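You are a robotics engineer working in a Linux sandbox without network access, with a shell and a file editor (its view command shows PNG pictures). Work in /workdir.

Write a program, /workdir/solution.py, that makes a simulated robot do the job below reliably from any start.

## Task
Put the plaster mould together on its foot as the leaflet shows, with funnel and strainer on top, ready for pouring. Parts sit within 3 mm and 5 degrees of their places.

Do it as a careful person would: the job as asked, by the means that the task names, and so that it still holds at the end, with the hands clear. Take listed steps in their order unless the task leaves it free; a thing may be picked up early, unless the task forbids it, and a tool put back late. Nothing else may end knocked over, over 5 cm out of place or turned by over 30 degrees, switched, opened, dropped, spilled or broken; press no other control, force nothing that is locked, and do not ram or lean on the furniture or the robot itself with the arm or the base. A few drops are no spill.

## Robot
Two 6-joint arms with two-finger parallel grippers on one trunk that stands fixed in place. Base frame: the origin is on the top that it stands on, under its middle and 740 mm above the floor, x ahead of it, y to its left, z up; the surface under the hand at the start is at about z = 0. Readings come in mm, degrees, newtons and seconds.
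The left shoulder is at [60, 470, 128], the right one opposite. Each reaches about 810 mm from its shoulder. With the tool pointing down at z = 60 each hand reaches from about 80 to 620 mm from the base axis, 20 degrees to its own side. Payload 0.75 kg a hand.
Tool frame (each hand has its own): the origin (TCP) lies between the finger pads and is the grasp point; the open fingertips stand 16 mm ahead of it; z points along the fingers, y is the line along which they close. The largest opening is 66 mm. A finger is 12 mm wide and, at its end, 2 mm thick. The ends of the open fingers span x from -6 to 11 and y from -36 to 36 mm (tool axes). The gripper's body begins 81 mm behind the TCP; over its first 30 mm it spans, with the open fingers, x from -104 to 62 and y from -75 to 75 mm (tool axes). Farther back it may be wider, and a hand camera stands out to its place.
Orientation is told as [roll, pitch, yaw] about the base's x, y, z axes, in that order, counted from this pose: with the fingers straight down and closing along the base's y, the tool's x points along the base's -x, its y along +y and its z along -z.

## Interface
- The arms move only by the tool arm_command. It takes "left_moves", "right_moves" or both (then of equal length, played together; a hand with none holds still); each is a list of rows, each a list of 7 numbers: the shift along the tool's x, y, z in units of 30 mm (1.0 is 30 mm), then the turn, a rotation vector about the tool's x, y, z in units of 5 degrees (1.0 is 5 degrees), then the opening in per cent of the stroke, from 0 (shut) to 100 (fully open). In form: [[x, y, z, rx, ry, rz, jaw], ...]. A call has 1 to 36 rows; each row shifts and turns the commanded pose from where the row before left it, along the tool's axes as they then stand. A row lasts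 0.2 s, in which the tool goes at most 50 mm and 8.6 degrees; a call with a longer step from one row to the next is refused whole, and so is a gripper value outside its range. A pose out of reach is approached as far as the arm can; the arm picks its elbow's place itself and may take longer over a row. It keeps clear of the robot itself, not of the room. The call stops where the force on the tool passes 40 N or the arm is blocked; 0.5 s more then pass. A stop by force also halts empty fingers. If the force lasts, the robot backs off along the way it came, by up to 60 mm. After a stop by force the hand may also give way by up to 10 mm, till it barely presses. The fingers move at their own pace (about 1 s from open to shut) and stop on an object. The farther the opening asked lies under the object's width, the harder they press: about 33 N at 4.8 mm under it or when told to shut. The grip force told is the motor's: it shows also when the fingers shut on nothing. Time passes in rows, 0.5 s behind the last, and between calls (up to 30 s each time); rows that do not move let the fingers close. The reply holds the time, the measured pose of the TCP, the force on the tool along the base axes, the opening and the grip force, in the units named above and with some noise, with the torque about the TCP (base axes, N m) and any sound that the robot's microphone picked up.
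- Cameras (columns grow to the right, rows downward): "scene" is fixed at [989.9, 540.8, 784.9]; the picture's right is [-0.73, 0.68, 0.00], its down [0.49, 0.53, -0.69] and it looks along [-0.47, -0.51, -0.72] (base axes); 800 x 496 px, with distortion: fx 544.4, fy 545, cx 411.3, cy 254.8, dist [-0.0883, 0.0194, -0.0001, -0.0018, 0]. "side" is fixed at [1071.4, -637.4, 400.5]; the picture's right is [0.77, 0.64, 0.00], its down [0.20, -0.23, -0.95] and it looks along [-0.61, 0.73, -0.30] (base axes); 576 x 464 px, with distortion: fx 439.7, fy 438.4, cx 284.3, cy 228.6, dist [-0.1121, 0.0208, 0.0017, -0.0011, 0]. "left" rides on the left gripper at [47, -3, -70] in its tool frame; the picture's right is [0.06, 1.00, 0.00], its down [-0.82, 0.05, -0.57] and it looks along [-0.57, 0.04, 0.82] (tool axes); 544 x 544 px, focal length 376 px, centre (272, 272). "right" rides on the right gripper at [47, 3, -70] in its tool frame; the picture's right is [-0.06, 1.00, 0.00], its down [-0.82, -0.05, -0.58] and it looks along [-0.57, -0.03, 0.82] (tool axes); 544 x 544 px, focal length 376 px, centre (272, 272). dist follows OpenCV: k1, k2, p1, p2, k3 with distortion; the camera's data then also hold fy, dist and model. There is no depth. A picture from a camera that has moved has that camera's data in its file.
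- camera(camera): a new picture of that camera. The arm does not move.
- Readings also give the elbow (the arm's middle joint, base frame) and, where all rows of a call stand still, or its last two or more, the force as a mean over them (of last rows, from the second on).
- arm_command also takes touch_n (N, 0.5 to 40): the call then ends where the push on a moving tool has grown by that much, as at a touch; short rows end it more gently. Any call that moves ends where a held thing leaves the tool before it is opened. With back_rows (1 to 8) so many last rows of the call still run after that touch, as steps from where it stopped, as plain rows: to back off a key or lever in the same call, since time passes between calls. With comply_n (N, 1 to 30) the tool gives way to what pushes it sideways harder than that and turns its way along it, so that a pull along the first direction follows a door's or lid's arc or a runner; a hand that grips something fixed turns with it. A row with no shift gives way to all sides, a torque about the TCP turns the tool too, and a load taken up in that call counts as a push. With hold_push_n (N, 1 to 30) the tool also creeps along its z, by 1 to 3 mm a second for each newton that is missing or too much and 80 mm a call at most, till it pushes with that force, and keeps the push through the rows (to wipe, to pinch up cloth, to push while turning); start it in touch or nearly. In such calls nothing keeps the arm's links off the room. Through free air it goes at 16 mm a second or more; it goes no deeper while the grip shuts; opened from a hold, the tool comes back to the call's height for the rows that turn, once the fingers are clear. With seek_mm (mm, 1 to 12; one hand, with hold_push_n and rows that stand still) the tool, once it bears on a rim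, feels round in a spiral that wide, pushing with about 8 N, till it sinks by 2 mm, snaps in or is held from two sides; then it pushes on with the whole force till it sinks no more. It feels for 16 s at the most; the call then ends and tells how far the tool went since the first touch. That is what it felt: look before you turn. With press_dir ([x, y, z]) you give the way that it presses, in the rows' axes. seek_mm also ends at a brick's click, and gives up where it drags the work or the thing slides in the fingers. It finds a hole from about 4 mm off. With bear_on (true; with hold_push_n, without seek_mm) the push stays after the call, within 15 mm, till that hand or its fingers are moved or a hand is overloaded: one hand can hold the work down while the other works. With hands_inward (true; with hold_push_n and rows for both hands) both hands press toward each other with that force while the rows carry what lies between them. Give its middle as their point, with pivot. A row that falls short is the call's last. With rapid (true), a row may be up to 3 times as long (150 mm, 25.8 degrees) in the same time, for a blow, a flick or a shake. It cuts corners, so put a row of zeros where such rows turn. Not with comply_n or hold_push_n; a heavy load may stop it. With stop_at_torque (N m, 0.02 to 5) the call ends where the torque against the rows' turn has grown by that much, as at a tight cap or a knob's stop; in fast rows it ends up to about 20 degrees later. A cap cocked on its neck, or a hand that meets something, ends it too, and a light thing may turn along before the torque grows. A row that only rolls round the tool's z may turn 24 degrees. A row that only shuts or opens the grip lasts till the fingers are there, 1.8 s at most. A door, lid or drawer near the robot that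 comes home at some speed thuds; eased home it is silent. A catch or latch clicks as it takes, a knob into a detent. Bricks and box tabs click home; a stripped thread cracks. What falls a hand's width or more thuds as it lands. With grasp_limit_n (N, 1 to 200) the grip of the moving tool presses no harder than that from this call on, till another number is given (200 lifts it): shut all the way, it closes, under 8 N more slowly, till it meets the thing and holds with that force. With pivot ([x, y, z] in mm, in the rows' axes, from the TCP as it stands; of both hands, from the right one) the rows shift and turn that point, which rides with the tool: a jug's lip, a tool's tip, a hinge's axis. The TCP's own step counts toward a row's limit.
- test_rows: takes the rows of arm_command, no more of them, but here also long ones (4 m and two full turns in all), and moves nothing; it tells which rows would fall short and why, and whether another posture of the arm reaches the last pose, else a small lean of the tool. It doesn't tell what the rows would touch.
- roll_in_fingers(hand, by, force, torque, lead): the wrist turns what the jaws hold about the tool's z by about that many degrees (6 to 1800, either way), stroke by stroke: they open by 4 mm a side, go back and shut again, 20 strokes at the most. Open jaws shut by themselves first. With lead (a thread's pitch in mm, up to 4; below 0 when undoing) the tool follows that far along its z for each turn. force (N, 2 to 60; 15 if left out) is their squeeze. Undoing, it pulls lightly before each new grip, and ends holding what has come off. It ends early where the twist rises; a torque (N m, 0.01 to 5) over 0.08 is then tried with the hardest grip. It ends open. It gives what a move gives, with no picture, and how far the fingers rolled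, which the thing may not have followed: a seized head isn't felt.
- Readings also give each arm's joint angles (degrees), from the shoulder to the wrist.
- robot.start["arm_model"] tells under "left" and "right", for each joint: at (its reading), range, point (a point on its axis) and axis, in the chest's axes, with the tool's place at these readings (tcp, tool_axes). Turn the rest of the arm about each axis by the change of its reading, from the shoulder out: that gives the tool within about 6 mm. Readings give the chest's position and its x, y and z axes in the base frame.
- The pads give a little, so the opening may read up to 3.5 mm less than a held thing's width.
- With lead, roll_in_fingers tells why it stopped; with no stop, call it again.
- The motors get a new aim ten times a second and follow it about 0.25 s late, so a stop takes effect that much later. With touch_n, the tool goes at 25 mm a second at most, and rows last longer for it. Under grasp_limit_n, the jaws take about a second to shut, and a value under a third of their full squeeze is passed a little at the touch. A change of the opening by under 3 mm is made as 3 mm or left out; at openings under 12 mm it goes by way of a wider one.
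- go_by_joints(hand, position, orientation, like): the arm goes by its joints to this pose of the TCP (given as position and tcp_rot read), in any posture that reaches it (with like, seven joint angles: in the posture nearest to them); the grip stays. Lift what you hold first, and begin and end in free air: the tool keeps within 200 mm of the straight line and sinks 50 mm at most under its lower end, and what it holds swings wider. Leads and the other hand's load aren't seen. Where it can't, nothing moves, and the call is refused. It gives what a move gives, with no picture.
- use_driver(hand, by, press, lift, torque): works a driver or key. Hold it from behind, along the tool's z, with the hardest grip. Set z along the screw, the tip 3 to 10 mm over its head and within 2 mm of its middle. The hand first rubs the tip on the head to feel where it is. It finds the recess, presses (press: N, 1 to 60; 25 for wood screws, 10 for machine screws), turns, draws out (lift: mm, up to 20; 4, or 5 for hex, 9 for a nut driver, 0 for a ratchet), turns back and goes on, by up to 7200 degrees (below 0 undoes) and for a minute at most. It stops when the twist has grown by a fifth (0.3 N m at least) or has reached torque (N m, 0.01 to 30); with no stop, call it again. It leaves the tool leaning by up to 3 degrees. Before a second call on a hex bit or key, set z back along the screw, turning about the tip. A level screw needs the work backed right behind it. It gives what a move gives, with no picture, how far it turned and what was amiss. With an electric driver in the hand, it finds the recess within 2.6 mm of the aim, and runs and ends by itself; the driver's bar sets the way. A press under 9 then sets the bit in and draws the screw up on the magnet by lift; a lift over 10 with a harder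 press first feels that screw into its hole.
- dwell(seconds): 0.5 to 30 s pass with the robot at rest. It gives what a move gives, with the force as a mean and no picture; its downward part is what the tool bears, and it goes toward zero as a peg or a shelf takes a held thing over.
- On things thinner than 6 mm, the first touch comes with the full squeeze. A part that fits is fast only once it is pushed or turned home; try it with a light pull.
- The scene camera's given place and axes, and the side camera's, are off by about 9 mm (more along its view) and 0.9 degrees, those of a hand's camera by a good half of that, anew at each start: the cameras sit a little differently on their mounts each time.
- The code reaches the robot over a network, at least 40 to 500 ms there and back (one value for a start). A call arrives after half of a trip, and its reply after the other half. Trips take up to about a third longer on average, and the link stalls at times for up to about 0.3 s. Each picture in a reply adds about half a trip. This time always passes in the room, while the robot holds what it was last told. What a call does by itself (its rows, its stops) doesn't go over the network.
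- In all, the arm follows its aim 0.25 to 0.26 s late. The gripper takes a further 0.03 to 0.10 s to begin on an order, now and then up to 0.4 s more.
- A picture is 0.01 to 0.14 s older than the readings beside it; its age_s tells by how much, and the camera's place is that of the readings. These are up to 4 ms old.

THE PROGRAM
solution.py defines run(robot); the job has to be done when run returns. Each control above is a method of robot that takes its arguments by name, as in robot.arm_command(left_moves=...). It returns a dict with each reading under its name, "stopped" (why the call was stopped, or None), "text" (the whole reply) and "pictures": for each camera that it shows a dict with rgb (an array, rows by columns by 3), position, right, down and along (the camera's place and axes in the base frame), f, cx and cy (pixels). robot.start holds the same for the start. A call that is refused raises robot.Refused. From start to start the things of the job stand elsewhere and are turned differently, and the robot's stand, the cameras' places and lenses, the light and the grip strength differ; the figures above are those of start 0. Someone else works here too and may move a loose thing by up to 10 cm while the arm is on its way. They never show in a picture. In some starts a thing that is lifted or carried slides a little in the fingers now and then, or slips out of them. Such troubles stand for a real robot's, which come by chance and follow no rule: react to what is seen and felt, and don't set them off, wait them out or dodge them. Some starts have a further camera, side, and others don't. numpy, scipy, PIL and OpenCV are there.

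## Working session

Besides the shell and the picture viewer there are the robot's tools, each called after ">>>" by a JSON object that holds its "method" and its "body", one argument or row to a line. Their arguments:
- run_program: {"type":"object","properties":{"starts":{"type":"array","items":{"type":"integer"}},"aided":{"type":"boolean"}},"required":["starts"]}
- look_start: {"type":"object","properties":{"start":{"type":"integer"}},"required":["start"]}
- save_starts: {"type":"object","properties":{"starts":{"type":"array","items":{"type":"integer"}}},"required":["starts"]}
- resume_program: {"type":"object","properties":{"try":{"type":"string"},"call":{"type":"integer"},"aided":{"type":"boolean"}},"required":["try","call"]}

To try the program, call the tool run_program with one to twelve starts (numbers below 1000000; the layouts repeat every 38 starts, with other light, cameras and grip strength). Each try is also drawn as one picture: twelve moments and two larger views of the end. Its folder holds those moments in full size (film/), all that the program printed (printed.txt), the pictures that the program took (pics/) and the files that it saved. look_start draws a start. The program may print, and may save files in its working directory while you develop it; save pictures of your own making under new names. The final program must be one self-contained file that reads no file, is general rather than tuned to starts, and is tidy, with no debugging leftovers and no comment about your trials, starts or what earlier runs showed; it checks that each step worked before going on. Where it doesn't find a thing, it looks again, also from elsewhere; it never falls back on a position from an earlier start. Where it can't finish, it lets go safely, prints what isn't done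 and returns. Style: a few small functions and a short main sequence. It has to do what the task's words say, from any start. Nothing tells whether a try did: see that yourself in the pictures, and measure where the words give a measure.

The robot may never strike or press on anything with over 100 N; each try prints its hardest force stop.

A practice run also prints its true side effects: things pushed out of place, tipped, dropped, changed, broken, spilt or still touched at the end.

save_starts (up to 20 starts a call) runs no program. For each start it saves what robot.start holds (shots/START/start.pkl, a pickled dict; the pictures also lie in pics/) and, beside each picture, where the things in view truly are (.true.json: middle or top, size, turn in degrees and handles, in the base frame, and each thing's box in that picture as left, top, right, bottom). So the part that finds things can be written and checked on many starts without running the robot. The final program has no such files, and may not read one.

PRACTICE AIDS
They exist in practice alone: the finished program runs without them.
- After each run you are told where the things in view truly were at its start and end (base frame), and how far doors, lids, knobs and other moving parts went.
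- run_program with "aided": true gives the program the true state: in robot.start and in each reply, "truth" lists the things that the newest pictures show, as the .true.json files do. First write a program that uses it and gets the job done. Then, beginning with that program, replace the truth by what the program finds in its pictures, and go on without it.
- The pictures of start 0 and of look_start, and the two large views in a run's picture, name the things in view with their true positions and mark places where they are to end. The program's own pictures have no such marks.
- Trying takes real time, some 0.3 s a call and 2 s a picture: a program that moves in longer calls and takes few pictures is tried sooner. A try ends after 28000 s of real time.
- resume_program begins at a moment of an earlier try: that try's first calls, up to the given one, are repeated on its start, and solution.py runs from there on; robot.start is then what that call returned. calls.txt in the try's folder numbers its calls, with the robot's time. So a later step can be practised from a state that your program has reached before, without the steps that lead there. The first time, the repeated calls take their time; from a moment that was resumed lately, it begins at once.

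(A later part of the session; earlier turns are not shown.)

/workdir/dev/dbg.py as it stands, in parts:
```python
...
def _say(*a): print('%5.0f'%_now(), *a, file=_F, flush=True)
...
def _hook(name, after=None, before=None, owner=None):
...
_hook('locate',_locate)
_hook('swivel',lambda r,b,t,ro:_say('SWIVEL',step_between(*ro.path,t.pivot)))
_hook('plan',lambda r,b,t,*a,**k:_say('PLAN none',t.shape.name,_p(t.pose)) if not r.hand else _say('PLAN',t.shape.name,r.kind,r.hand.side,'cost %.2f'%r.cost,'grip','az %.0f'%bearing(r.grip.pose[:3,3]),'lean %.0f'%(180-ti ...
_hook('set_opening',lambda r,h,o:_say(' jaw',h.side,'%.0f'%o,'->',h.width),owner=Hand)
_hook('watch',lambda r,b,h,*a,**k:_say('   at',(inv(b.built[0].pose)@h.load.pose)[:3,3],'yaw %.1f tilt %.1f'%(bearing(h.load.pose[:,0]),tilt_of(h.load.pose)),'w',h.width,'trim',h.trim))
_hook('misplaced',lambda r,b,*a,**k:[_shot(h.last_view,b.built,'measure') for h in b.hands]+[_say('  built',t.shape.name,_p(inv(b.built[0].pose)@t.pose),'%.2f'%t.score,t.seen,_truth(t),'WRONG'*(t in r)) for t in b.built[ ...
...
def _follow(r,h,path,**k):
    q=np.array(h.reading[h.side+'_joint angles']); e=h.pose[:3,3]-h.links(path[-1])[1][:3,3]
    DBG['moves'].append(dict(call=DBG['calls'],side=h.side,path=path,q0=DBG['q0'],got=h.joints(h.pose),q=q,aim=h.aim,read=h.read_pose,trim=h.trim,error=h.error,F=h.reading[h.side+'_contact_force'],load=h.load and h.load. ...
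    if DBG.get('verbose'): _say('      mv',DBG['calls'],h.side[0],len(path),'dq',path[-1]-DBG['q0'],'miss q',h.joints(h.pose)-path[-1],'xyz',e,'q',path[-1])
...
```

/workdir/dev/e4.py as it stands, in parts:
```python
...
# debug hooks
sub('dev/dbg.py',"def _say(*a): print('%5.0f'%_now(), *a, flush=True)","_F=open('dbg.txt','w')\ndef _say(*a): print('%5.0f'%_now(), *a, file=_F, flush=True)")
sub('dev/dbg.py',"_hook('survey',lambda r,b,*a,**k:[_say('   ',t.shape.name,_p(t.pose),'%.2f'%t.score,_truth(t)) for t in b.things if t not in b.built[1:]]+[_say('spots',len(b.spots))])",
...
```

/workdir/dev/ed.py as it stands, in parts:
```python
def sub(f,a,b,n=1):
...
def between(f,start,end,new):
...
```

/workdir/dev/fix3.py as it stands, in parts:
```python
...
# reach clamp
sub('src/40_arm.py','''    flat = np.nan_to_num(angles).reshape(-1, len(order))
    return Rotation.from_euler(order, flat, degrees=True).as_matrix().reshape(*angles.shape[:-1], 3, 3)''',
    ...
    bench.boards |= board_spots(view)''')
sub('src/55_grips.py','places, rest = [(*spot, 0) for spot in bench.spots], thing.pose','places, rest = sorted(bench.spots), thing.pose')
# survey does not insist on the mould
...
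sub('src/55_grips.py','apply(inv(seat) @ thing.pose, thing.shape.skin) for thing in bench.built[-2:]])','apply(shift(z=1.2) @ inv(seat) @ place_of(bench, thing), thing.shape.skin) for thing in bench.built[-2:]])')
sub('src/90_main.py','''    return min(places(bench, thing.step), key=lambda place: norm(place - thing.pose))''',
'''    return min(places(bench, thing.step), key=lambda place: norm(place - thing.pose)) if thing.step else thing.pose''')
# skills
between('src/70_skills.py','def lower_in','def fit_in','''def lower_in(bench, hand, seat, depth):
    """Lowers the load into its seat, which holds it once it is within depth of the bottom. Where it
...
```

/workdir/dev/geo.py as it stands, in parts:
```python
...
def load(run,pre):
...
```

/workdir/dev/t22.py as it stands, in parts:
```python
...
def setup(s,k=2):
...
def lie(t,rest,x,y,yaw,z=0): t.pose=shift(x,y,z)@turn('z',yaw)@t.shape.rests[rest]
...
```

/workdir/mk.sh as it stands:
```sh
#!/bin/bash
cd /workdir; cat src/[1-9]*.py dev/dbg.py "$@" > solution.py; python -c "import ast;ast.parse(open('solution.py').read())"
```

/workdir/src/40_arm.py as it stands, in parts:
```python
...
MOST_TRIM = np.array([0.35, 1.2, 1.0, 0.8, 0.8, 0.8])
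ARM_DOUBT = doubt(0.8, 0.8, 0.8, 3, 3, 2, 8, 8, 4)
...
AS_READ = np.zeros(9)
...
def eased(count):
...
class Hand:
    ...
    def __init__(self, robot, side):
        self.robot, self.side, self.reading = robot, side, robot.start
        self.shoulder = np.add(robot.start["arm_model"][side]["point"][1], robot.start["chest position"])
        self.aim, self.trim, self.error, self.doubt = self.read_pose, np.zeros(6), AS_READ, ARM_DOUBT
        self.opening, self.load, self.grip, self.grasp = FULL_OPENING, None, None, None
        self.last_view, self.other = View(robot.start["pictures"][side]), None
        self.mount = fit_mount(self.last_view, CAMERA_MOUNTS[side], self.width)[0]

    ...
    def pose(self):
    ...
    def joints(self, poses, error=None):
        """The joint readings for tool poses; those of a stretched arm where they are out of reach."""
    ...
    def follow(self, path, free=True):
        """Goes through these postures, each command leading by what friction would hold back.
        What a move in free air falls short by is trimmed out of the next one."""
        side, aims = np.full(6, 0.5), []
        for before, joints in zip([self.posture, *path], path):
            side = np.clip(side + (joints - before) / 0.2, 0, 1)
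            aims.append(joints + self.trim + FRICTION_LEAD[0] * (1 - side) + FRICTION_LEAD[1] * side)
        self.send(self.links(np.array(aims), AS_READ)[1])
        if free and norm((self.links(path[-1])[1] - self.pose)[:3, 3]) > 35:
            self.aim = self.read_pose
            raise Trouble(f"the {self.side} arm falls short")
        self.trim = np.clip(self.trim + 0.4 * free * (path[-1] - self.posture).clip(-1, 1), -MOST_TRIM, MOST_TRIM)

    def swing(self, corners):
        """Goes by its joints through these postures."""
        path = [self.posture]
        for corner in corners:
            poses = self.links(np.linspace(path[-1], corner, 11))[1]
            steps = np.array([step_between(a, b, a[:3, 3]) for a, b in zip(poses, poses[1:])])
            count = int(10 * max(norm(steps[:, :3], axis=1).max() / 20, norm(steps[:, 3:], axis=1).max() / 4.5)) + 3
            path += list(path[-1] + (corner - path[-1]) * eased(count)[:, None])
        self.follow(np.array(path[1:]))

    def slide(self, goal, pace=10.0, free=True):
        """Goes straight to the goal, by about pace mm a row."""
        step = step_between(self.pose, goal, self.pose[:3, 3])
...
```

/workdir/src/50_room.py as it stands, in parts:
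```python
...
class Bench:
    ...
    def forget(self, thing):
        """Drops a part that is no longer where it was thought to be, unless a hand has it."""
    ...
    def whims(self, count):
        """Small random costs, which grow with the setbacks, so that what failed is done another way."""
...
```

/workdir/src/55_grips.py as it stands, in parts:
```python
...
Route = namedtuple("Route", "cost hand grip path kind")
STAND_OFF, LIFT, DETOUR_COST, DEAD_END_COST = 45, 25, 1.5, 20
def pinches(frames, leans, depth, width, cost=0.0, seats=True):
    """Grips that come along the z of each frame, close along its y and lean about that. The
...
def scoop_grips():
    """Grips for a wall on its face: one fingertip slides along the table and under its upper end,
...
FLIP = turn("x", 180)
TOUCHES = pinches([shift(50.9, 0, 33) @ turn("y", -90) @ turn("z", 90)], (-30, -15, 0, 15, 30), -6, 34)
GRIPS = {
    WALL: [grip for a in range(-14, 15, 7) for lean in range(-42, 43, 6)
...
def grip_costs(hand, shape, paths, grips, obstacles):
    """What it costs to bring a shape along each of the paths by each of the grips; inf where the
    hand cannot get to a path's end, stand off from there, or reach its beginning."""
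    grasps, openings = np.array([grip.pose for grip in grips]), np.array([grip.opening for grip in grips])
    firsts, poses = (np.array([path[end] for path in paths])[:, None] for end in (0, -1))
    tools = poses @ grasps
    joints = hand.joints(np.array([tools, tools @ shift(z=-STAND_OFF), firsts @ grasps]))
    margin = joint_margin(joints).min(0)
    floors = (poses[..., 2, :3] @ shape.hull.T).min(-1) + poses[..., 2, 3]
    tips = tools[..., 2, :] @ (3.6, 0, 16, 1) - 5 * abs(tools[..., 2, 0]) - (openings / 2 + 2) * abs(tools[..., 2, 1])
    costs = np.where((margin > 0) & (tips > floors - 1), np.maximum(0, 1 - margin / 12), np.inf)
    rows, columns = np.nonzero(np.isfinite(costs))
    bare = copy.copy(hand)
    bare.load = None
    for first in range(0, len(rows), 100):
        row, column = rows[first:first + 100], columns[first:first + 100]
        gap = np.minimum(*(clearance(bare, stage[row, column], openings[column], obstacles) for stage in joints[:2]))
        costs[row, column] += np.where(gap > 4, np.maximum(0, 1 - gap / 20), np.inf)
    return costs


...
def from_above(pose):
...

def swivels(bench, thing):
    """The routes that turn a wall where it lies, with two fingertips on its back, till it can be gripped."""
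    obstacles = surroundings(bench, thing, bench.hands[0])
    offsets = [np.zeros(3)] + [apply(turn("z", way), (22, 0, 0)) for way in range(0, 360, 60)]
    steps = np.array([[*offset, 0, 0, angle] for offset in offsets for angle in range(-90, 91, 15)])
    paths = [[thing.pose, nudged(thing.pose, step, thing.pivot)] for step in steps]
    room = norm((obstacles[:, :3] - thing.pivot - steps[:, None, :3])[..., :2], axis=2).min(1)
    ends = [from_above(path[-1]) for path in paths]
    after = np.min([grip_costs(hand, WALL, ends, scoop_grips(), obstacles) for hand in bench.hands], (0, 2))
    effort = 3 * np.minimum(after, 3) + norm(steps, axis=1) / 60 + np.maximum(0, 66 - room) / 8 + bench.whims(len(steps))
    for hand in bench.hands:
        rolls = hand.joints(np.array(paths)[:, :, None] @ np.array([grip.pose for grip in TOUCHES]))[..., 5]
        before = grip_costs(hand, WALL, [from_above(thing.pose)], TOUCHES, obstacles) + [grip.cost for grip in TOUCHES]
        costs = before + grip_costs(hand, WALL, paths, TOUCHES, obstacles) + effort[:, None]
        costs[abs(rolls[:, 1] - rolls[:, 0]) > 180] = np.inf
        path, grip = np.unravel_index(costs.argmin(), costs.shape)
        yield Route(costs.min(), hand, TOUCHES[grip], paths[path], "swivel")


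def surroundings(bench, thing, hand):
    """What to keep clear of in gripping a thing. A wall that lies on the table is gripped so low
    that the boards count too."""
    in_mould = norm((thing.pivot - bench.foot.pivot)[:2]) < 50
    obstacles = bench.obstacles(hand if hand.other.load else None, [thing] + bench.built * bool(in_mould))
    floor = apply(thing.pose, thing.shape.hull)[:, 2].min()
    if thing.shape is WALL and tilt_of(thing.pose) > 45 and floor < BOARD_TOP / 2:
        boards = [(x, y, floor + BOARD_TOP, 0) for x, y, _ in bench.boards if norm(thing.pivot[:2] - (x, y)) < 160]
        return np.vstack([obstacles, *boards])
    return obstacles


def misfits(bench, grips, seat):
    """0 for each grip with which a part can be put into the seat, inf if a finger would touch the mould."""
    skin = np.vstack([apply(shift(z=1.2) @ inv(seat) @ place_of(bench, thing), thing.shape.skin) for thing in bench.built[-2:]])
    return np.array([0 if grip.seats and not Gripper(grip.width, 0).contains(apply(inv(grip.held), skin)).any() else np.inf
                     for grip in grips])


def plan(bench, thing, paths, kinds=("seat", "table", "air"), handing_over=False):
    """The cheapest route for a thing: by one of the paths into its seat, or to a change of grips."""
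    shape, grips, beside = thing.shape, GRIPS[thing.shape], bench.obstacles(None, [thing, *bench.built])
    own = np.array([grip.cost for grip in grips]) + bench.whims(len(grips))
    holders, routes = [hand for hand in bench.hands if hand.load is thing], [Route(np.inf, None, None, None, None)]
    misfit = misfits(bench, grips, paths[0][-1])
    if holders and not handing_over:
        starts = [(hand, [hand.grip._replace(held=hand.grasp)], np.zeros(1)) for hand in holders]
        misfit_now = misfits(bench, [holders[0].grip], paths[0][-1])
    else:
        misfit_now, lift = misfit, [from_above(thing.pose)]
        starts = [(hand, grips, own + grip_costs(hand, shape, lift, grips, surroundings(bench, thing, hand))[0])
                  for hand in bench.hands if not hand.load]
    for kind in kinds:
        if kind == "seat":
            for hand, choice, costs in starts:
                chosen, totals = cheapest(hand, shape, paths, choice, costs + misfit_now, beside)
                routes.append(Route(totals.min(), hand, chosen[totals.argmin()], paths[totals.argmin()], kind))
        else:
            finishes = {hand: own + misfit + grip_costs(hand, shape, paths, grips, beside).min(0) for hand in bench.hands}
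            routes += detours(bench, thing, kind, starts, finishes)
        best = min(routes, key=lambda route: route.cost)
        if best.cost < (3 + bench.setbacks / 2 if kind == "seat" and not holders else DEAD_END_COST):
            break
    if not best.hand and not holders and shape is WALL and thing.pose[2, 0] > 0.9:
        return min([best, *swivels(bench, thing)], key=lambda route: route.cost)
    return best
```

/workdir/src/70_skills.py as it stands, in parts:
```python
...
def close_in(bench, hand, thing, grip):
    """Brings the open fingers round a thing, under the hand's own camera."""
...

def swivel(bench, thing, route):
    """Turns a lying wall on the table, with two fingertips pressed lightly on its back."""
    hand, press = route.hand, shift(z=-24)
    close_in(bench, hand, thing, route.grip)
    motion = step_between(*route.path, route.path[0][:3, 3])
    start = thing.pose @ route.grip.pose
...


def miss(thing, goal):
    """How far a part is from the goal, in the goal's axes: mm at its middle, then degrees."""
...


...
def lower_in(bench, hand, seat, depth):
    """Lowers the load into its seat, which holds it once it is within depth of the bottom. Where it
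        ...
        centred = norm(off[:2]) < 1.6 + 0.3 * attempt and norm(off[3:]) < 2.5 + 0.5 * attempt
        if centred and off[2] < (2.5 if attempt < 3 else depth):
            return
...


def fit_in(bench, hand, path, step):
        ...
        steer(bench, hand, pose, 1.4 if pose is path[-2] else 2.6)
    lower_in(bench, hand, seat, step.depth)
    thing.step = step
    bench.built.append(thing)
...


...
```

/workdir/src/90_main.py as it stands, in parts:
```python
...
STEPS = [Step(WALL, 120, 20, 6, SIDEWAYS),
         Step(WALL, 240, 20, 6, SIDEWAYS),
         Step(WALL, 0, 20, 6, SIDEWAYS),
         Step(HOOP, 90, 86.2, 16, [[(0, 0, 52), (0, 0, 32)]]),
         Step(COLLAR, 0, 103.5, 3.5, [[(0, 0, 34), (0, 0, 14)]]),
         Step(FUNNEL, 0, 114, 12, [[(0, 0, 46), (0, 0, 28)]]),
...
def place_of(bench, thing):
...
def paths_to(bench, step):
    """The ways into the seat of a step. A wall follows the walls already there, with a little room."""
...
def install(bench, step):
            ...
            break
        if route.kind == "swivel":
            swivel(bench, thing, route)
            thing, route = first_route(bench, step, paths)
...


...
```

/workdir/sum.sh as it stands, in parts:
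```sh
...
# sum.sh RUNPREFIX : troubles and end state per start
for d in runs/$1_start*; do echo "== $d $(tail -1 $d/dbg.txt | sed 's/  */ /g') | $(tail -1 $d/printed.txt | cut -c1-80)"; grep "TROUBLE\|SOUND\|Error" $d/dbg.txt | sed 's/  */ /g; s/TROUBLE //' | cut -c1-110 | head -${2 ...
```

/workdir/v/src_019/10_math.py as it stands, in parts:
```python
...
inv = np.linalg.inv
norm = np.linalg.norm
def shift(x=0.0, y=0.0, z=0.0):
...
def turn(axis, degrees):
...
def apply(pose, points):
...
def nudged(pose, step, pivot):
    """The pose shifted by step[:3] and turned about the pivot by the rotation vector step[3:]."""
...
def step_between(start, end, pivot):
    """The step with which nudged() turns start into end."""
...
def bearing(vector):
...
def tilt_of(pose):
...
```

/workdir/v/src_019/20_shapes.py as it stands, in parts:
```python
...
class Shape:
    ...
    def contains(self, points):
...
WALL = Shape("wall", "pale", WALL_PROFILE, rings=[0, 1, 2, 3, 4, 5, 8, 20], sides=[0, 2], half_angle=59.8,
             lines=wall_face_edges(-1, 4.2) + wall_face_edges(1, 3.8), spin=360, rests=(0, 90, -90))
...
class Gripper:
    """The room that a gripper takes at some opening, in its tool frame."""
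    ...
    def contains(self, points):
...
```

```bash
cd /workdir; cp -r src v/src_020; cat dev/ed.py; cat dev/t21.py; cat > /tmp/e1.py <<'E'
import sys; sys.path.insert(0,'dev')
from ed import *
f='src/55_grips.py'
sub(f,'''TOUCHES = pinches([shift(50.9, 0, 33) @ turn("y", -90) @ turn("z", 90)], (-30, -15, 0, 15, 30), -6, 34)
''','')
between(f,'def swivels(','def surroundings(','''def shoves(bench, thing, side):
    """The routes that push a lying wall by its side, along an arc, to where it can be gripped."""
    grips = pinches([shift(15, 63 * side, 40) @ turn("y", -90) @ turn("z", 90)], (-15, 0, 15), 0, 28)
    arcs = [(radius, length) for radius in (-400, -130, -70, 70, 130, 400) for length in (45, 70, 95, 120)]
    paths = [[nudged(thing.pose, np.r_[0, 0, 0, 0, 0, -side * np.degrees(share * length / radius)],
                     apply(thing.pose, (0, 0, 43 + radius))) for share in eased(30)] for radius, length in arcs]
    obstacles, effort = surroundings(bench, thing, bench.hands[0]), np.array(arcs)[:, 1] / 60 + bench.whims(len(arcs))
    for stage in (16, 20, 24):
        ends = [from_above(path[stage]) for path in paths]
        middles = np.array([apply(path[stage], WALL.middle)[:2] for path in paths])[:, None]
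        effort += np.min([grip_costs(hand, WALL, ends, scoop_grips(), obstacles) for hand in bench.hands], (0, 2)).clip(0, 3)
        effort += np.maximum(0, 66 - norm(obstacles[:, :2] - middles, axis=2).min(1)) / 15
        effort += norm(np.array(sorted(bench.spots))[:, :2] - middles, axis=2).min(1) / 60
    for hand in bench.hands:
        rolls = hand.joints(np.array(paths)[:, [0, -1], None] @ np.array([grip.pose for grip in grips]))[..., 5]
        before = grip_costs(hand, WALL, [from_above(thing.pose)], grips, obstacles) + [grip.cost for grip in grips]
        costs = before + grip_costs(hand, WALL, paths, grips, obstacles) + effort[:, None]
        costs[abs(rolls[:, 1] - rolls[:, 0]) > 180] = np.inf
        path, grip = np.unravel_index(costs.argmin(), costs.shape)
        yield Route(costs.min(), hand, grips[grip], paths[path], "shove")


''')
sub(f,'''    if not best.hand and not holders and shape is WALL and thing.pose[2, 0] > 0.9:
        return min([best, *swivels(bench, thing)], key=lambda route: route.cost)''','''    if not best.hand and not holders and shape is WALL and thing.pose[2, 0] > 0.9 and bench.spots:
        return min([best, *shoves(bench, thing, -1), *shoves(bench, thing, 1)], key=lambda route: route.cost)''')
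between(f,'def misfits(','def plan(','''def drops(bench, grips, seat):
    """For each grip, how far over the seat a part has to be let go for the fingers to stay clear of
    the mould; inf if that is too far."""
    skin = np.vstack([apply(inv(seat) @ place_of(bench, thing), thing.shape.skin) for thing in bench.built[-2:]])

    def clear(grip, drop):
        return not Gripper(grip.width, 0).contains(apply(inv(shift(z=drop - 1) @ grip.held), skin)).any()

    return np.array([next((drop for drop in (0, 1.5, 3) if grip.seats and clear(grip, drop)), np.inf) for grip in grips])


''')
sub(f,'misfit = misfits(bench, grips, paths[0][-1])','misfit = drops(bench, grips, paths[0][-1]) / 2')
sub(f,'misfit_now = misfits(bench, [holders[0].grip], paths[0][-1])','misfit_now = drops(bench, [holders[0].grip], paths[0][-1]) / 2')
sub(f,'''    hand cannot get to a path's end, stand off from there, or reach its beginning."""
''','''    hand cannot get to a path's end, stand off from there, or reach its beginning. A hand that has
    made its grip is allowed a little more."""
    slack = 4 * bool(hand.load)
''')
sub(f,'(margin > 0) & (tips > floors - 1)','(margin > -slack) & (tips > floors - 1 - slack / 2)')
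sub(f,'np.where(gap > 4, ','np.where(gap > 4 - slack, ')
f='src/70_skills.py'
between(f,'def swivel(','def miss(','''def shove(bench, thing, route):
    """Pushes a lying wall along the table, with two fingertips at its side."""
    hand = route.hand
    close_in(bench, hand, thing, route.grip)
    hand.follow(hand.joints(route.path @ inv(route.path[0]) @ thing.pose @ route.grip.pose), free=False)
    hand.slide(hand.pose @ shift(z=-STAND_OFF))
    bench.forget(thing)


''')
sub(f,'''    lower_in(bench, hand, seat, step.depth)
''','''    drop = drops(bench, [hand.grip], seat)[0]
    lower_in(bench, hand, shift(z=drop) @ seat, step.depth - drop)
''')
sub(f,'off[2] < (2.5 if attempt < 3 else depth)','off[2] < (min(2.5, depth) if attempt < 3 else depth)')
f='src/90_main.py'
sub(f,'''        if route.kind == "swivel":
            swivel(bench, thing, route)''','''        if route.kind == "shove":
            shove(bench, thing, route)''')
f='src/40_arm.py'
sub(f,'''self.aim, self.trim, self.error, self.doubt = self.read_pose, np.zeros(6), AS_READ, ARM_DOUBT
''','''self.aim, self.error, self.doubt = self.read_pose, AS_READ, ARM_DOUBT
        self.sag, self.trim = np.zeros(6), np.zeros(6)
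''')
sub(f,'aims.append(joints + self.trim + ','aims.append(joints + self.sag + self.trim + ')
sub(f,'''        self.follow(np.array(path[1:]))
''','''        self.follow(np.array(path[1:]))
        sag = np.clip(self.sag + self.trim + 0.25 * (path[-1] - self.posture).clip(-2, 2), -2 * MOST_TRIM, 2 * MOST_TRIM)
        self.sag, self.trim = sag, np.zeros(6)
''')
sub(f,'"""Goes by its joints through these postures."""','"""Goes by its joints through these postures. At the end, in free air, the trim tells how the arm sags."""')
f='dev/dbg.py'
sub(f,"_hook('swivel',lambda r,b,t,ro:_say('SWIVEL',step_between(*ro.path,t.pivot)))","_hook('shove',lambda r,b,t,ro:_say('SHOVE from',t.pivot,bearing(t.pose[:3,2]),step_between(ro.path[0],ro.path[-1],t.pivot)))")
sub(f,"'trim',h.trim)","'trim',h.trim+h.sag)")
sub(f,"trim=h.trim,","trim=h.trim,sag=h.sag,")
E
python /tmp/e1.py; grep -n "FRICTION_LEAD\[0\]" src/40_arm.py
```

```text
def sub(f,a,b,n=1):
    f='/workdir/'+f; s=open(f).read(); assert a in s,(f,a); open(f,'w').write(s.replace(a,b) if n==0 else s.replace(a,b,n))
def between(f,start,end,new):
    f='/workdir/'+f; s=open(f).read(); i=s.index(start); j=s.index(end,i) if end else len(s); open(f,'w').write(s[:i]+new+s[j:])
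from lib import *
from multiprocessing import Pool
class Rb: pass
def bench_for(s):
    rb=Rb();rb.start=start(s);b=Bench(rb);b.things=tthings(truth(s),False)
    b.built=[t for t in b.things if t.shape is FOOT];b.foot.pose=shift(*b.foot.pose[:3,3]);b.middle=b.foot.pose[1,3]
    b.spots=[(x,y,0) for x in range(340,620,20) for y in range(-560,561,20) if abs(y-b.middle)<120 or abs(y-b.middle)>460]
    for h in b.hands:
        p=home(h);h.reading=dict(h.reading);h.reading[h.side+'_position']=p[:3,3];h.reading[h.side+'_tcp_rot']=Rotation.from_matrix(p[:3,:3]*[-1,1,-1]).as_euler('xyz',degrees=True)
    return b
if __name__=='__main__':
  V=list(survey_views())
  for i in (30,35,44,56):
    s,v=V[i];b=bench_for(s%38);mark_colours(v,b.middle);t=[f for f in find_parts(v,[WALL],[]) if tilt_of(f.pose)>45][0]
    b.things=[o for o in b.things if norm(o.pivot-t.pivot)>50]+[t];t0=time.time();r=plan(b,t,paths_to(b,STEPS[2]))
    print(s%38,t.pivot,'top toward',bearing(t.pose[:3,2]),'x up',t.pose[2,0],r.kind,r.cost,r.hand and (r.hand.side,r.grip.cost,r.grip.opening,r.grip.pose[:3,3],r.path[-1][:3,3],r.hand.joints(t.pose@r.grip.pose)),'%.0fs'%(time.time()-t0))
108:            aims.append(joints + self.sag + self.trim + FRICTION_LEAD[0] * (1 - side) + FRICTION_LEAD[1] * side)
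```

```bash
cd /workdir/dev; cat t9.py; cat > t28.py <<'E'
from t22 import *
np.set_printoptions(precision=1,suppress=True,linewidth=200)
def boards(b): 
    return {(x,y,0) for x in range(340,661,10) for y in range(-560,561,10) if 170<abs(y-b.middle)<410 and x<655}
for x,y,top in ((577,-482,-66),(577,-482,-30),(577,-482,0),(560,-475,30),(560,-475,90),(500,-120,0),(450,-290,0),(600,-300,20)):
    b,t=setup(19); b.boards=boards(b); lie(t,2,x,y,top+180,10*(170<abs(y-b.middle)<410))
    for k in range(4):
        t0=time.time(); r=plan(b,t,paths_to(b,STEPS[2]))
        print('  '*k,t.pivot,'top',round(bearing(t.pose[:3,2])),r.kind,'%.2f'%r.cost,r.hand and (r.hand.side,'lean %.0f'%(180-tilt_of(r.grip.pose))),'%.0fs'%(time.time()-t0),flush=True)
        if r.kind!='shove': break
        t.pose=r.path[20]
E
python t28.py
```

```text
from lib import *
class Rb: pass
for s in map(int,sys.argv[1:]):
    rb=Rb();rb.start=start(s);b=Bench(rb);T=tthings(truth(s),False);b.things=T
    b.built=[t for t in T if t.shape is FOOT];b.foot.pose=shift(*b.foot.pose[:3,3]);b.middle=b.foot.pose[1,3]
    b.spots=[(x,y,0) for x in range(340,620,20) for y in range(-560,561,20) if abs(y-b.middle)<120]
    for h in b.hands:
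        p=home(h);h.reading=dict(h.reading);h.reading[h.side+'_position']=p[:3,3];h.reading[h.side+'_tcp_rot']=Rotation.from_matrix(p[:3,:3]*[-1,1,-1]).as_euler('xyz',degrees=True)
    print(s,b.middle,end=': ')
    for st in STEPS:
        sh=st.shape
        P=paths_to(b,st);t=min([t for t in b.things if t.shape is sh and t not in b.built],key=lambda t:norm(t.pivot-b.foot.pivot));t0=time.time()
        try: r=plan(b,t,P);print(sh.name[:3],r.kind,r.hand.side[0],'%.1f'%r.cost,'' if r.kind=='seat' else r.path[-1][:3,3].round(),'%.0fs'%(time.time()-t0),end=' | ')
        except Trouble as e: print(e,end=' | ')
        t.pose=P[0][-1];t.step=st;b.built.append(t)
    print()
 [ 577.  -482.    21.3] top -66 shove 3.54 ('right', 'lean 90') 1s
   [ 541.1 -487.9   21.3] top -95 table 9.43 ('right', 'lean 31') 0s
 [ 577.  -482.    21.3] top -30 shove 16.41 ('right', 'lean 90') 1s
   [ 601.1 -457.6   21.3] top -59 shove 12.43 ('right', 'lean 90') 1s
     [ 670.9 -457.7   21.3] top -121 table 9.53 ('right', 'lean 31') 0s
 [ 577.  -482.    21.3] top 0 shove 18.56 ('right', 'lean 90') 1s
   [ 585.7 -448.8   21.3] top -29 shove 25.15 ('right', 'lean 90') 1s
     [ 594.8 -413.6   21.3] top 0 shove 28.26 ('right', 'lean 90') 1s
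       [ 593.2 -377.8   21.3] top 5 None inf None 1s
 [ 560.  -475.    21.3] top 30 shove 18.51 ('right', 'lean 90') 1s
   [ 534.5 -449.1   21.3] top 59 shove 23.29 ('right', 'lean 90') 1s
     [ 502.8 -432.2   21.3] top 64 shove 25.83 ('right', 'lean 90') 1s
       [ 476.6 -410.    21.3] top 35 shove 27.84 ('right', 'lean 90') 1s
 [ 560.  -475.    21.3] top 90 shove 6.38 ('right', 'lean 90') 1s
   [ 496.6 -512.9   21.3] top 152 table 9.77 ('right', 'lean 31') 0s
 [ 500.  -120.    21.3] top 0 None inf None 1s
 [ 450.  -290.    31.3] top 0 shove 7.29 ('right', 'lean 90') 1s
   [ 503.8 -223.5   31.3] top -78 table 8.99 ('right', 'lean 31') 0s
 [ 600.  -300.    31.3] top 20 shove 14.00 ('right', 'lean 90') 1s
   [ 570.5 -385.7   31.3] top -58 shove 5.16 ('right', 'lean 90') 1s
     [ 484.1 -426.3   31.3] top -72 table 8.99 ('right', 'lean 31') 0s
```

```bash
cd /workdir; cat > /tmp/e2.py <<'E'
import sys; sys.path.insert(0,'dev')
from ed import *
f='src/55_grips.py'
between(f,'def shoves(','def surroundings(','''def awkwardness(bench, poses, obstacles):
    """How ill each of the poses suits a wall that lies on its face and is to be scooped up."""
    scoops = np.min([grip_costs(hand, WALL, poses[:, None], scoop_grips(), obstacles) for hand in bench.hands], (0, 2))
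    wrists, middles = (poses @ (0, 0, 250, 1))[:, :3], (poses @ (*WALL.middle, 1))[:, None, :2]
    stretch = np.min([norm(wrists - hand.shoulder, axis=1) for hand in bench.hands], 0)
    crowding = np.maximum(0, 66 - norm(obstacles[:, :2] - middles, axis=2).min(1))
    astray = norm(np.array(sorted(bench.spots))[:, :2] - middles, axis=2).min(1)
    return np.minimum(scoops, 3) + np.maximum(0, stretch - 560) / 60 + (crowding / 20) ** 2 + astray / 60


def shoves(bench, thing, way):
    """The routes that push a lying wall from one way, along an arc, to where it is easier to grip."""
    frame, obstacles = shift(17, 0, 43) @ turn("x", way), surroundings(bench, thing, bench.hands[0])
    grips = pinches([frame @ shift(y=63) @ turn("y", -90) @ turn("z", 90)], (-15, 0, 15), 0, 28)
    arcs = [(radius, length) for radius in (-400, -130, -70, 70, 130, 400) for length in (45, 70, 95, 120)]
    paths = np.array([[nudged(thing.pose, np.r_[0, 0, 0, 0, 0, -np.degrees(share * length / radius)],
                              apply(thing.pose @ frame, (0, 0, radius))) for share in eased(30)] for radius, length in arcs])
    effort = sum(awkwardness(bench, paths[:, stage], obstacles) for stage in (16, 20, 24))
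    effort += np.array(arcs)[:, 1] / 60 + bench.whims(len(arcs))
    for hand in bench.hands:
        rolls = hand.joints(paths[:, [0, -1], None] @ np.array([grip.pose for grip in grips]))[..., 5]
        before = grip_costs(hand, WALL, [from_above(thing.pose)], grips, obstacles) + [grip.cost for grip in grips]
        costs = before + grip_costs(hand, WALL, paths, grips, obstacles) + effort[:, None]
        costs[abs(rolls[:, 1] - rolls[:, 0]) > 180] = np.inf
        path, grip = np.unravel_index(costs.argmin(), costs.shape)
        yield Route(costs.min(), hand, grips[grip], paths[path], "shove")


''')
sub(f,'''        return min([best, *shoves(bench, thing, -1), *shoves(bench, thing, 1)], key=lambda route: route.cost)
    return best''','''        routes += [route for way in range(0, 360, 90) for route in shoves(bench, thing, way)]
    return min(routes, key=lambda route: route.cost)''')
E
python /tmp/e2.py; cd dev; python t28.py; python t9.py 6 10 16 3 0 1 4
```

```text
 [ 577.  -482.    21.3] top -66 shove 3.36 ('right', 'lean 90') 1s
   [ 541.1 -487.9   21.3] top -95 table 9.43 ('right', 'lean 31') 0s
 [ 577.  -482.    21.3] top -30 shove 9.15 ('right', 'lean 75') 1s
   [ 606.2 -565.1   21.3] top -108 table 9.61 ('right', 'lean 31') 0s
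 [ 577.  -482.    21.3] top 0 shove 12.19 ('right', 'lean 105') 1s
   [ 507.  -535.5   21.3] top 78 shove 3.28 ('right', 'lean 90') 1s
     [ 500.9 -570.7   21.3] top 83 table 9.70 ('right', 'lean 31') 0s
 [ 560.  -475.    21.3] top 30 shove 23.00 ('right', 'lean 90') 1s
   [ 594.3 -466.6   21.3] top 1 shove 12.41 ('right', 'lean 105') 1s
     [ 525.  -521.    21.3] top 79 shove 3.65 ('right', 'lean 90') 1s
       [ 517.7 -576.    21.3] top 87 table 9.51 ('right', 'lean 31') 0s
 [ 560.  -475.    21.3] top 90 shove 6.38 ('right', 'lean 90') 1s
   [ 496.6 -512.9   21.3] top 152 table 9.77 ('right', 'lean 31') 0s
 [ 500.  -120.    21.3] top 0 None inf None 1s
 [ 450.  -290.    31.3] top 0 shove 7.29 ('right', 'lean 90') 1s
   [ 503.8 -223.5   31.3] top -78 table 8.99 ('right', 'lean 31') 0s
 [ 600.  -300.    31.3] top 20 shove 13.15 ('right', 'lean 105') 1s
   [ 552.5 -374.2   31.3] top 98 table 9.02 ('right', 'lean 31') 0s
6 -10.0: wal seat r 1.7  0s | wal seat r 1.9  0s | wal table r 3.9 [ 370. -120.    0.] 3s | hoo seat l 0.9  0s | col seat l 1.4  0s | fun air l 2.9 [470. 160. 160.] 6s | str seat l 1.4  0s | 
10 -10.0: wal seat r 1.6  0s | wal seat r 1.9  0s | wal table r 4.0 [ 370. -120.    0.] 2s | hoo seat l 0.9  0s | col seat l 1.4  0s | fun air l 2.9 [470. 160. 160.] 5s | str seat l 1.4  0s | 
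16 -10.0: wal seat r 1.6  0s | wal seat r 1.9  0s | wal seat r 2.4  0s | hoo seat l 0.9  0s | col seat l 1.4  0s | fun air l 2.9 [470. 160. 160.] 6s | str seat l 1.4  0s | 
3 -58.0: wal seat r 0.4  0s | wal seat r 0.4  0s | wal table r 3.0 [ 370. -160.    0.] 3s | hoo seat l 2.2  0s | col seat l 2.0  0s | fun air l 2.2 [400. 112. 160.] 5s | str seat l 2.5  0s | 
0 40.0: wal table r 2.3 [351. -68.   0.] 1s | wal table r 2.2 [410. -60.   0.] 1s | wal table r 3.2 [354. -75.   0.] 1s | hoo seat l 0.1  0s | col seat l 0.6  0s | fun air l 3.4 [400. 210. 160.] 7s | str seat l 0.8  0s | 
1 90.0: wal table r 1.8 [330.  20.   0.] 4s | wal table r 1.9 [381.  -1.   0.] 3s | wal table r 2.6 [330. -20.   0.] 2s | hoo seat l 0.0  0s | col seat l 0.2  0s | fun air l 4.4 [470.  90. 230.] 8s | str seat l 0.4  0s | 
4 -10.0: wal seat r 1.6  0s | wal seat r 1.9  0s | wal table r 4.0 [ 370. -120.    0.] 2s | hoo seat l 0.7  0s | col seat l 1.4  0s | fun air l 2.9 [470. 160. 160.] 6s | str seat l 1.4  0s | 
```

```bash
cd /workdir; ./mk.sh; python -c "import ast;ast.parse(open('solution.py').read())"
```

```text
(no output)
```

>>> {"method": "run_program", "body": {
  "starts": [19,6,7],
  "aided": true
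}}

```text
start 19: the program ran to its end; ended at 675 s after 270 calls; force stops 0; side effects: none; picture: runs/021_start19/film.png
truly, at the start (base frame, mm): mould foot middle [473.0, -13.0, 15.0], turned 91.0 degrees; mould wall middle [576.0, -484.0, 20.0], turned 24.0 degrees; mould wall middle [497.0, -249.0, 55.0], turned -170.0 degrees; mould wall middle [394.0, -347.0, 55.0], turned 50.0 degrees; mould hoop middle [619.0, 355.0, 19.0], turned 82.0 degrees; pouring collar middle [510.0, 350.0, 25.0], turned 90.0 degrees; slip funnel middle [460.0, 225.0, 42.0], turned 180.0 degrees; slip strainer middle [404.0, 365.0, 21.0], turned 93.0 degrees; mould leaflet middle [169.0, 16.0, 133.0], turned 92.0 degrees; mould fittings board middle [495.0, 280.0, 5.0], turned 90.0 degrees; mould wall board middle [495.0, -300.0, 5.0], turned 90.0 degrees
truly, at the end (base frame, mm): mould foot middle [473.0, -13.0, 15.0], turned 91.0 degrees; mould wall middle [502.0, -11.0, 65.0], turned -59.0 degrees; mould wall middle [458.0, 10.0, 65.0], turned 60.0 degrees; mould wall middle [461.0, -39.0, 65.0], turned -180.0 degrees; mould hoop middle [473.0, -14.0, 95.0], turned 90.0 degrees; pouring collar middle [474.0, -12.0, 119.0], turned 92.0 degrees; slip funnel middle [475.0, -12.0, 146.0], turned 92.0 degrees; slip strainer middle [476.0, 14.0, 178.0], turned 89.0 degrees; mould wall board middle [495.0, -300.0, 5.0], turned 90.0 degrees; mould fittings board middle [495.0, 280.0, 5.0], turned 90.0 degrees
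Trouble: the wall is not where it was
The mould is ready for pouring.

start 6: the program ran to its end; ended at 649 s after 274 calls; force stops 0; side effects: none; picture: runs/021_start6/film.png
truly, at the start (base frame, mm): mould foot middle [470.0, -10.0, 15.0], turned 90.0 degrees; mould wall middle [520.0, -392.0, 55.0], turned 77.0 degrees; mould wall middle [503.0, -256.0, 55.0], turned -171.0 degrees; mould wall middle [399.0, -352.0, 55.0], turned 49.0 degrees; mould hoop middle [590.0, 245.0, 19.0], turned 100.0 degrees; pouring collar middle [510.0, 350.0, 25.0], turned 90.0 degrees; slip funnel middle [460.0, 225.0, 42.0], turned 180.0 degrees; slip strainer middle [379.0, 400.0, 21.0], turned -28.0 degrees; mould leaflet middle [183.0, 10.0, 133.0], turned 89.0 degrees; mould fittings board middle [495.0, 280.0, 5.0], turned 90.0 degrees; mould wall board middle [500.0, -307.0, 5.0], turned 89.0 degrees
truly, at the end (base frame, mm): mould foot middle [470.0, -10.0, 15.0], turned 90.0 degrees; mould wall middle [499.0, -9.0, 65.0], turned -60.0 degrees; mould wall middle [454.0, 14.0, 65.0], turned 60.0 degrees; mould wall middle [457.0, -36.0, 65.0], turned 180.0 degrees; mould hoop middle [470.0, -11.0, 95.0], turned 89.0 degrees; pouring collar middle [470.0, -9.0, 119.0], turned 180.0 degrees; slip funnel middle [469.0, -9.0, 146.0], turned 61.0 degrees; slip strainer middle [470.0, 15.0, 178.0], turned 89.0 degrees; mould wall board middle [500.0, -306.0, 5.0], turned 89.0 degrees; mould fittings board middle [495.0, 280.0, 5.0], turned 90.0 degrees
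Trouble: stopped in row 5 (right hand): the held thing left the tool
Trouble: the strainer is not where it was
The mould is ready for pouring.

start 7: the program ran to its end; ended at 539 s after 252 calls; force stops 0; side effects: none; picture: runs/021_start7/film.png
truly, at the start (base frame, mm): mould foot middle [470.0, -10.0, 15.0], turned 90.0 degrees; mould wall middle [518.0, -381.0, 55.0], turned -157.0 degrees; mould wall middle [497.0, -249.0, 55.0], turned -170.0 degrees; mould wall middle [394.0, -347.0, 55.0], turned 50.0 degrees; mould hoop middle [590.0, 245.0, 19.0], turned 100.0 degrees; pouring collar middle [510.0, 350.0, 25.0], turned 90.0 degrees; slip funnel middle [460.0, 225.0, 42.0], turned 180.0 degrees; slip strainer middle [360.0, 423.0, 15.0], turned 92.0 degrees; mould leaflet middle [163.0, 6.0, 133.0], turned 91.0 degrees; mould fittings board middle [495.0, 280.0, 5.0], turned 90.0 degrees; mould wall board middle [495.0, -300.0, 5.0], turned 90.0 degrees
truly, at the end (base frame, mm): mould foot middle [470.0, -10.0, 15.0], turned 90.0 degrees; mould wall middle [500.0, -8.0, 65.0], turned -59.0 degrees; mould wall middle [453.0, 13.0, 65.0], turned 62.0 degrees; mould wall middle [458.0, -36.0, 65.0], turned -179.0 degrees; mould hoop middle [471.0, -11.0, 95.0], turned 89.0 degrees; pouring collar middle [471.0, -10.0, 119.0], turned 90.0 degrees; slip funnel middle [472.0, -8.0, 146.0], turned 75.0 degrees; slip strainer middle [471.0, 18.0, 178.0], turned 90.0 degrees; mould wall board middle [495.0, -300.0, 5.0], turned 90.0 degrees; mould fittings board middle [495.0, 280.0, 5.0], turned 90.0 degrees
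Trouble: the strainer is not in its place
The mould is ready for pouring.
```

```bash
cd /workdir; for s in 19 7 6; do echo == $s; tac runs/021_start$s/dbg.txt | sed '/PLAN funnel/q' | tac | grep -v "sight\|survey\|built wall\|built hoop" | sed 's/  */ /g; s/\[ /[/g; s/trim.*//' | cut -c1-130 | tail -42; done; python - <<'E'
import json
ys=[]
for s in range(38):
    T=json.load(open(f'shots/{s}/pics/000_scene.true.json'))
    T=T if isinstance(T,list) else T.get('things',T)
    ys+=[(t['centre'][0],t['centre'][1],t['yaw']) for t in T if t['name']=='mould foot']
print(sorted(set(ys)))
E
```

```text
== 19
 542 PLAN funnel seat right cost 0.78 grip az -161 lean 24 goal [467.5 -12.4 114. ] yaw 90.0 tilt 0.0 call 218
 563 locate 83 left [-0.6 0.1 -0.5 0.8 -1.3 3.6 -9.3 3.5 0.3] [0.69, 0.52, 0.58, 0.66, 0.48, 0.74]
 563 at [2.9 -1. 160.2] yaw 90.2 tilt 0.9 w 3.4 
 568 at [-0.5 0.6 142.4] yaw 89.9 tilt 0.1 w 3.4 
 572 at [-0.1 -1.9 113.7] yaw 90.1 tilt 0.1 w 3.4 
 574 at [0. -0.1 116.8] yaw 90.0 tilt 0.1 w 3.4 
 577 at [0.7 -0.1 115.9] yaw 90.1 tilt 0.2 w 3.4 
 580 jaw right 17 -> 17.5
 583 built collar [0.9 0.7 103.5] yaw 0.0 tilt 0.5 0.71 132 est-true [-0.2 -0.4 -0.2] yaw 0.0 truetilt 0 
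 583 built funnel [1.6 1.5 114.2] yaw 90.0 tilt 0.5 0.75 465 est-true [-0.7 0.4 0.2] yaw 0.0 truetilt 0 
 583 PLAN strainer seat left cost 1.58 grip az 0 lean 36 goal [467.5 -12.4 166.5] yaw 90.0 tilt 0.0 call 236
 602 jaw left 0 -> 11.8
 604 PLAN strainer seat left cost 0.28 grip az 0 lean 36 goal [467.5 -12.4 166.5] yaw 90.0 tilt 0.0 call 248
 628 locate 96 right [-0.8 -0.4 -0.2 1.9 2.2 -1. -3.2 1.2 -1.6] [0.64, 0.79, 0.75, 0.85, 0.75, 0.65, 0.52]
 628 at [3.6 -0.1 201.2] yaw 93.8 tilt 0.8 w 11.8 
 635 at [0.1 1. 184.9] yaw 89.0 tilt 0.2 w 11.8 
 638 at [1. 0.2 167.9] yaw 89.3 tilt 0.4 w 11.8 
 642 jaw left 26 -> 25.8
 644 built collar [0.6 0.3 103.6] yaw 0.0 tilt 0.7 0.75 145 est-true [-0.3 -0.6 -0.2] yaw 0.0 truetilt 0 
 644 built funnel [2.3 1.8 114. ] yaw 90.0 tilt 1.3 0.60 129 est-true [-0.3 0.5 -0. ] yaw 0.0 truetilt 0 
 644 built strainer [1.4 0.5 167.4] yaw 89.3 tilt 0.5 0.78 555 est-true [-1.4 -0.6 -0.1] yaw 0.3 truetilt 0 
 675 END cpu 66 views 101
== 7
 360 PLAN funnel seat right cost 0.75 grip az 101 lean 24 goal [464.7 -11. 114. ] yaw 75.0 tilt 0.0 call 170
 379 locate 70 left [1. -0.4 0.5 -5.4 -1.8 -1.4 -2.2 8.2 0.9] [0.73, 0.75, 0.76, 0.85, 0.44, 0.64]
 379 at [3.3 -1.2 160.3] yaw 74.6 tilt 0.6 w 3.6 
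 382 at [0.7 -0.5 142.2] yaw 74.5 tilt 0.2 w 3.6 
 385 at [1. 0.6 114.3] yaw 74.7 tilt 0.3 w 3.6 
 388 jaw right 18 -> 17.8
 390 built collar [1. 0.3 103.5] yaw -0.0 tilt 0.6 0.63 127 est-true [-0.1 0.2 -0.3] yaw 0.0 truetilt 0 
 390 built funnel [1. 0.2 113.6] yaw 75.0 tilt 0.5 0.54 447 est-true [-0.1 -1.1 -0.4] yaw 0.0 truetilt 0 
 390 PLAN strainer seat left cost 2.15 grip az -0 lean 36 goal [464.7 -11. 166.5] yaw 90.0 tilt 0.0 call 183
 410 jaw left 0 -> 11.9
 412 PLAN strainer seat left cost 0.19 grip az -0 lean 36 goal [464.7 -11. 166.5] yaw 90.0 tilt 0.0 call 194
 447 locate 80 right [0.5 -0.3 0.5 -0.7 0.7 2.4 1.3 -1.7 0.8] [0.58, 0.79, 0.36, 0.59, 0.67, 0.57, 0.39]
 447 at [7.4 1.3 197.6] yaw 92.7 tilt 1.5 w 11.9 
 451 at [-0.9 1.6 186.2] yaw 90.7 tilt 0.4 w 11.9 
 453 at [0.8 -0.2 186. ] yaw 90.4 tilt 0.4 w 11.9 
 456 at [1.7 1. 168.3] yaw 89.1 tilt 0.7 w 11.9 
 459 at [0.1 -0.8 171.3] yaw 90.2 tilt 0.6 w 11.9 
 461 at [0.6 1. 168.2] yaw 89.8 tilt 0.5 w 11.9 
 464 jaw left 26 -> 25.7
 466 built collar [0.8 0.2 103.6] yaw -0.0 tilt 0.1 0.62 244 est-true [-0.2 0.2 -0.1] yaw 0.0 truetilt 0 
 466 built funnel [1.7 1.6 113.9] yaw 75.0 tilt 0.9 0.50 204 est-true [-0.6 0.2 -0.1] yaw 0.0 truetilt 0 
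 466 built strainer [1. 2.3 167.1] yaw 89.4 tilt 0.3 0.74 571 est-true [-0.7 -0.7 -0.3] yaw 0.4 truetilt 0 WRONG
 479 built collar [0.5 0. 104.1] yaw -0.0 tilt 0.4 0.68 226 est-true [-0.4 -0.1 0.4] yaw 0.0 truetilt 0 
 479 built funnel [2.9 1.4 113.7] yaw 75.0 tilt 1.1 0.59 199 est-true [0.3 0.2 -0.3] yaw 0.0 truetilt 0 
 479 built strainer [1.2 2.3 167.5] yaw 89.2 tilt 0.3 0.76 701 est-true [-0.5 -0.8 0. ] yaw 0.2 truetilt 0 WRONG
 479 TROUBLE the strainer is not in its place call 222
 482 jaw left 66 -> 65.7
 484 jaw right 66 -> 66.0
 484 PLAN strainer seat left cost 1.68 grip az 0 lean 36 goal [464.7 -11. 166.5] yaw 90.0 tilt 0.0 call 224
 498 jaw left 0 -> 11.9
 500 PLAN strainer seat left cost 0.06 grip az 0 lean 36 goal [464.7 -11. 166.5] yaw 90.0 tilt 0.0 call 236
 504 locate 96 right [0.4 -0.5 0.8 -0.3 0.5 2.3 0.8 -3.1 -1.9] [0.64, 0.72, 0.8, 0.77, 0.68, 0.61, 0.32]
 504 at [1.2 0.6 191.5] yaw 88.2 tilt 0.4 w 11.9 
 506 at [0.4 0.4 184.1] yaw 90.0 tilt 0.3 w 11.9 
 509 at [0.9 0.9 168.4] yaw 90.1 tilt 0.3 w 11.9 
 512 jaw left 26 -> 25.7
 514 built collar [0.9 -0.1 103.4] yaw 0.0 tilt 0.9 0.69 144 est-true [-0.1 0.2 -0.3] yaw 0.0 truetilt 0 
 514 built funnel [0.6 1.8 113.7] yaw 75.0 tilt 1.0 0.51 116 est-true [-1. -0.6 -0.3] yaw 0.0 truetilt 0 
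 514 built strainer [0.8 1.5 167.5] yaw 89.9 tilt 0.2 0.84 556 est-true [-0.1 -0.5 0. ] yaw -0.1 truetilt 0 
 539 END cpu 62 views 101
== 6
 493 PLAN funnel seat right cost 0.78 grip az -131 lean 24 goal [471.5 -21.2 114. ] yaw 60.0 tilt 0.0 call 211
 512 locate 79 left [0.1 0.1 -0.1 0.8 0.9 -1.9 2.5 -14.7 1.5] [0.65, 0.63, 0.62, 0.67, 0.22, 0.52]
 512 at [1.5 -2.7 157.4] yaw 59.7 tilt 1.2 w 3.5 
 517 at [0.6 1.1 143. ] yaw 59.8 tilt 0.3 w 3.5 
 521 at [0.7 -2.3 113.7] yaw 60.0 tilt 0.1 w 3.5 
 524 at [1.2 -0.6 119.9] yaw 60.1 tilt 0.4 w 3.5 
 526 at [0.3 -1.3 112.8] yaw 60.2 tilt 0.3 w 3.5 
 528 jaw right 18 -> 17.7
 530 built collar [0.5 0.1 103.3] yaw 90.0 tilt 1.2 0.49 122 est-true [0.5 -1.2 -0.5] yaw 0.0 truetilt 0 
 530 built funnel [-0.2 0.3 113.3] yaw 60.0 tilt 1.1 0.52 464 est-true [1.1 -2.2 -0.7] yaw 0.0 truetilt 0 
 530 PLAN strainer seat left cost 1.52 grip az 0 lean 27 goal [471.5 -21.2 166.5] yaw 90.0 tilt 0.0 call 231
 541 TROUBLE the strainer is not where it was call 234
 543 jaw left 66 -> 65.5
 545 jaw right 18 -> 17.7
 547 jaw right 32 -> 31.6
 558 foot [471.5 -21.2 0. ] yaw 0.0 tilt 0.0 0.63 est-true [0. 0. 0.] yaw 0.0 truetilt 0
 558 strainer [361.9 402.7 8.7] yaw -23.6 tilt 3.6 0.75 est-true [4. 0.9 -1.2] yaw 1.4 truetilt 13
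 558 PLAN strainer seat left cost 1.54 grip az 0 lean 36 goal [471.5 -21.2 166.5] yaw 90.0 tilt 0.0 call 241
 579 jaw left 0 -> 11.9
 581 PLAN strainer seat left cost 0.00 grip az 0 lean 36 goal [471.5 -21.2 166.5] yaw 90.0 tilt 0.0 call 253
 608 locate 94 right [0.3 -0.2 1. -1.1 -1. -1.1 2.2 -7.1 4.2] [0.63, 0.78, 0.86, 0.72, 0.34, 0.25, 0.23]
 608 at [-0.7 0.4 200.9] yaw 91.1 tilt 0.5 w 11.9 
 611 at [-0.2 0.8 183.3] yaw 90.7 tilt 0.4 w 11.9 
 614 at [0.1 0.1 167. ] yaw 90.9 tilt 0.8 w 11.9 
 618 jaw left 26 -> 25.8
 620 built collar [0.6 1.6 104.7] yaw 90.1 tilt 1.1 0.56 122 est-true [0.9 0.8 1. ] yaw 0.0 truetilt 0 
 620 built funnel [0.9 1.5 115.5] yaw 60.0 tilt 2.7 0.43 151 est-true [1. -0.7 1.4] yaw 0.0 truetilt 0 
 620 built strainer [0.3 -0.1 166.6] yaw 90.6 tilt 0.7 0.69 557 est-true [0.1 0.9 -1.1] yaw 1.6 truetilt 0 
 649 END cpu 76 views 99
[(470.0, -60.0, 90.0), (470.0, -10.0, 90.0), (470.0, 40.0, 90.0), (470.0, 90.0, 90.0), (472.0, -13.0, 91.0), (473.0, -58.0, 90.0), (473.0, -13.0, 91.0)]
```

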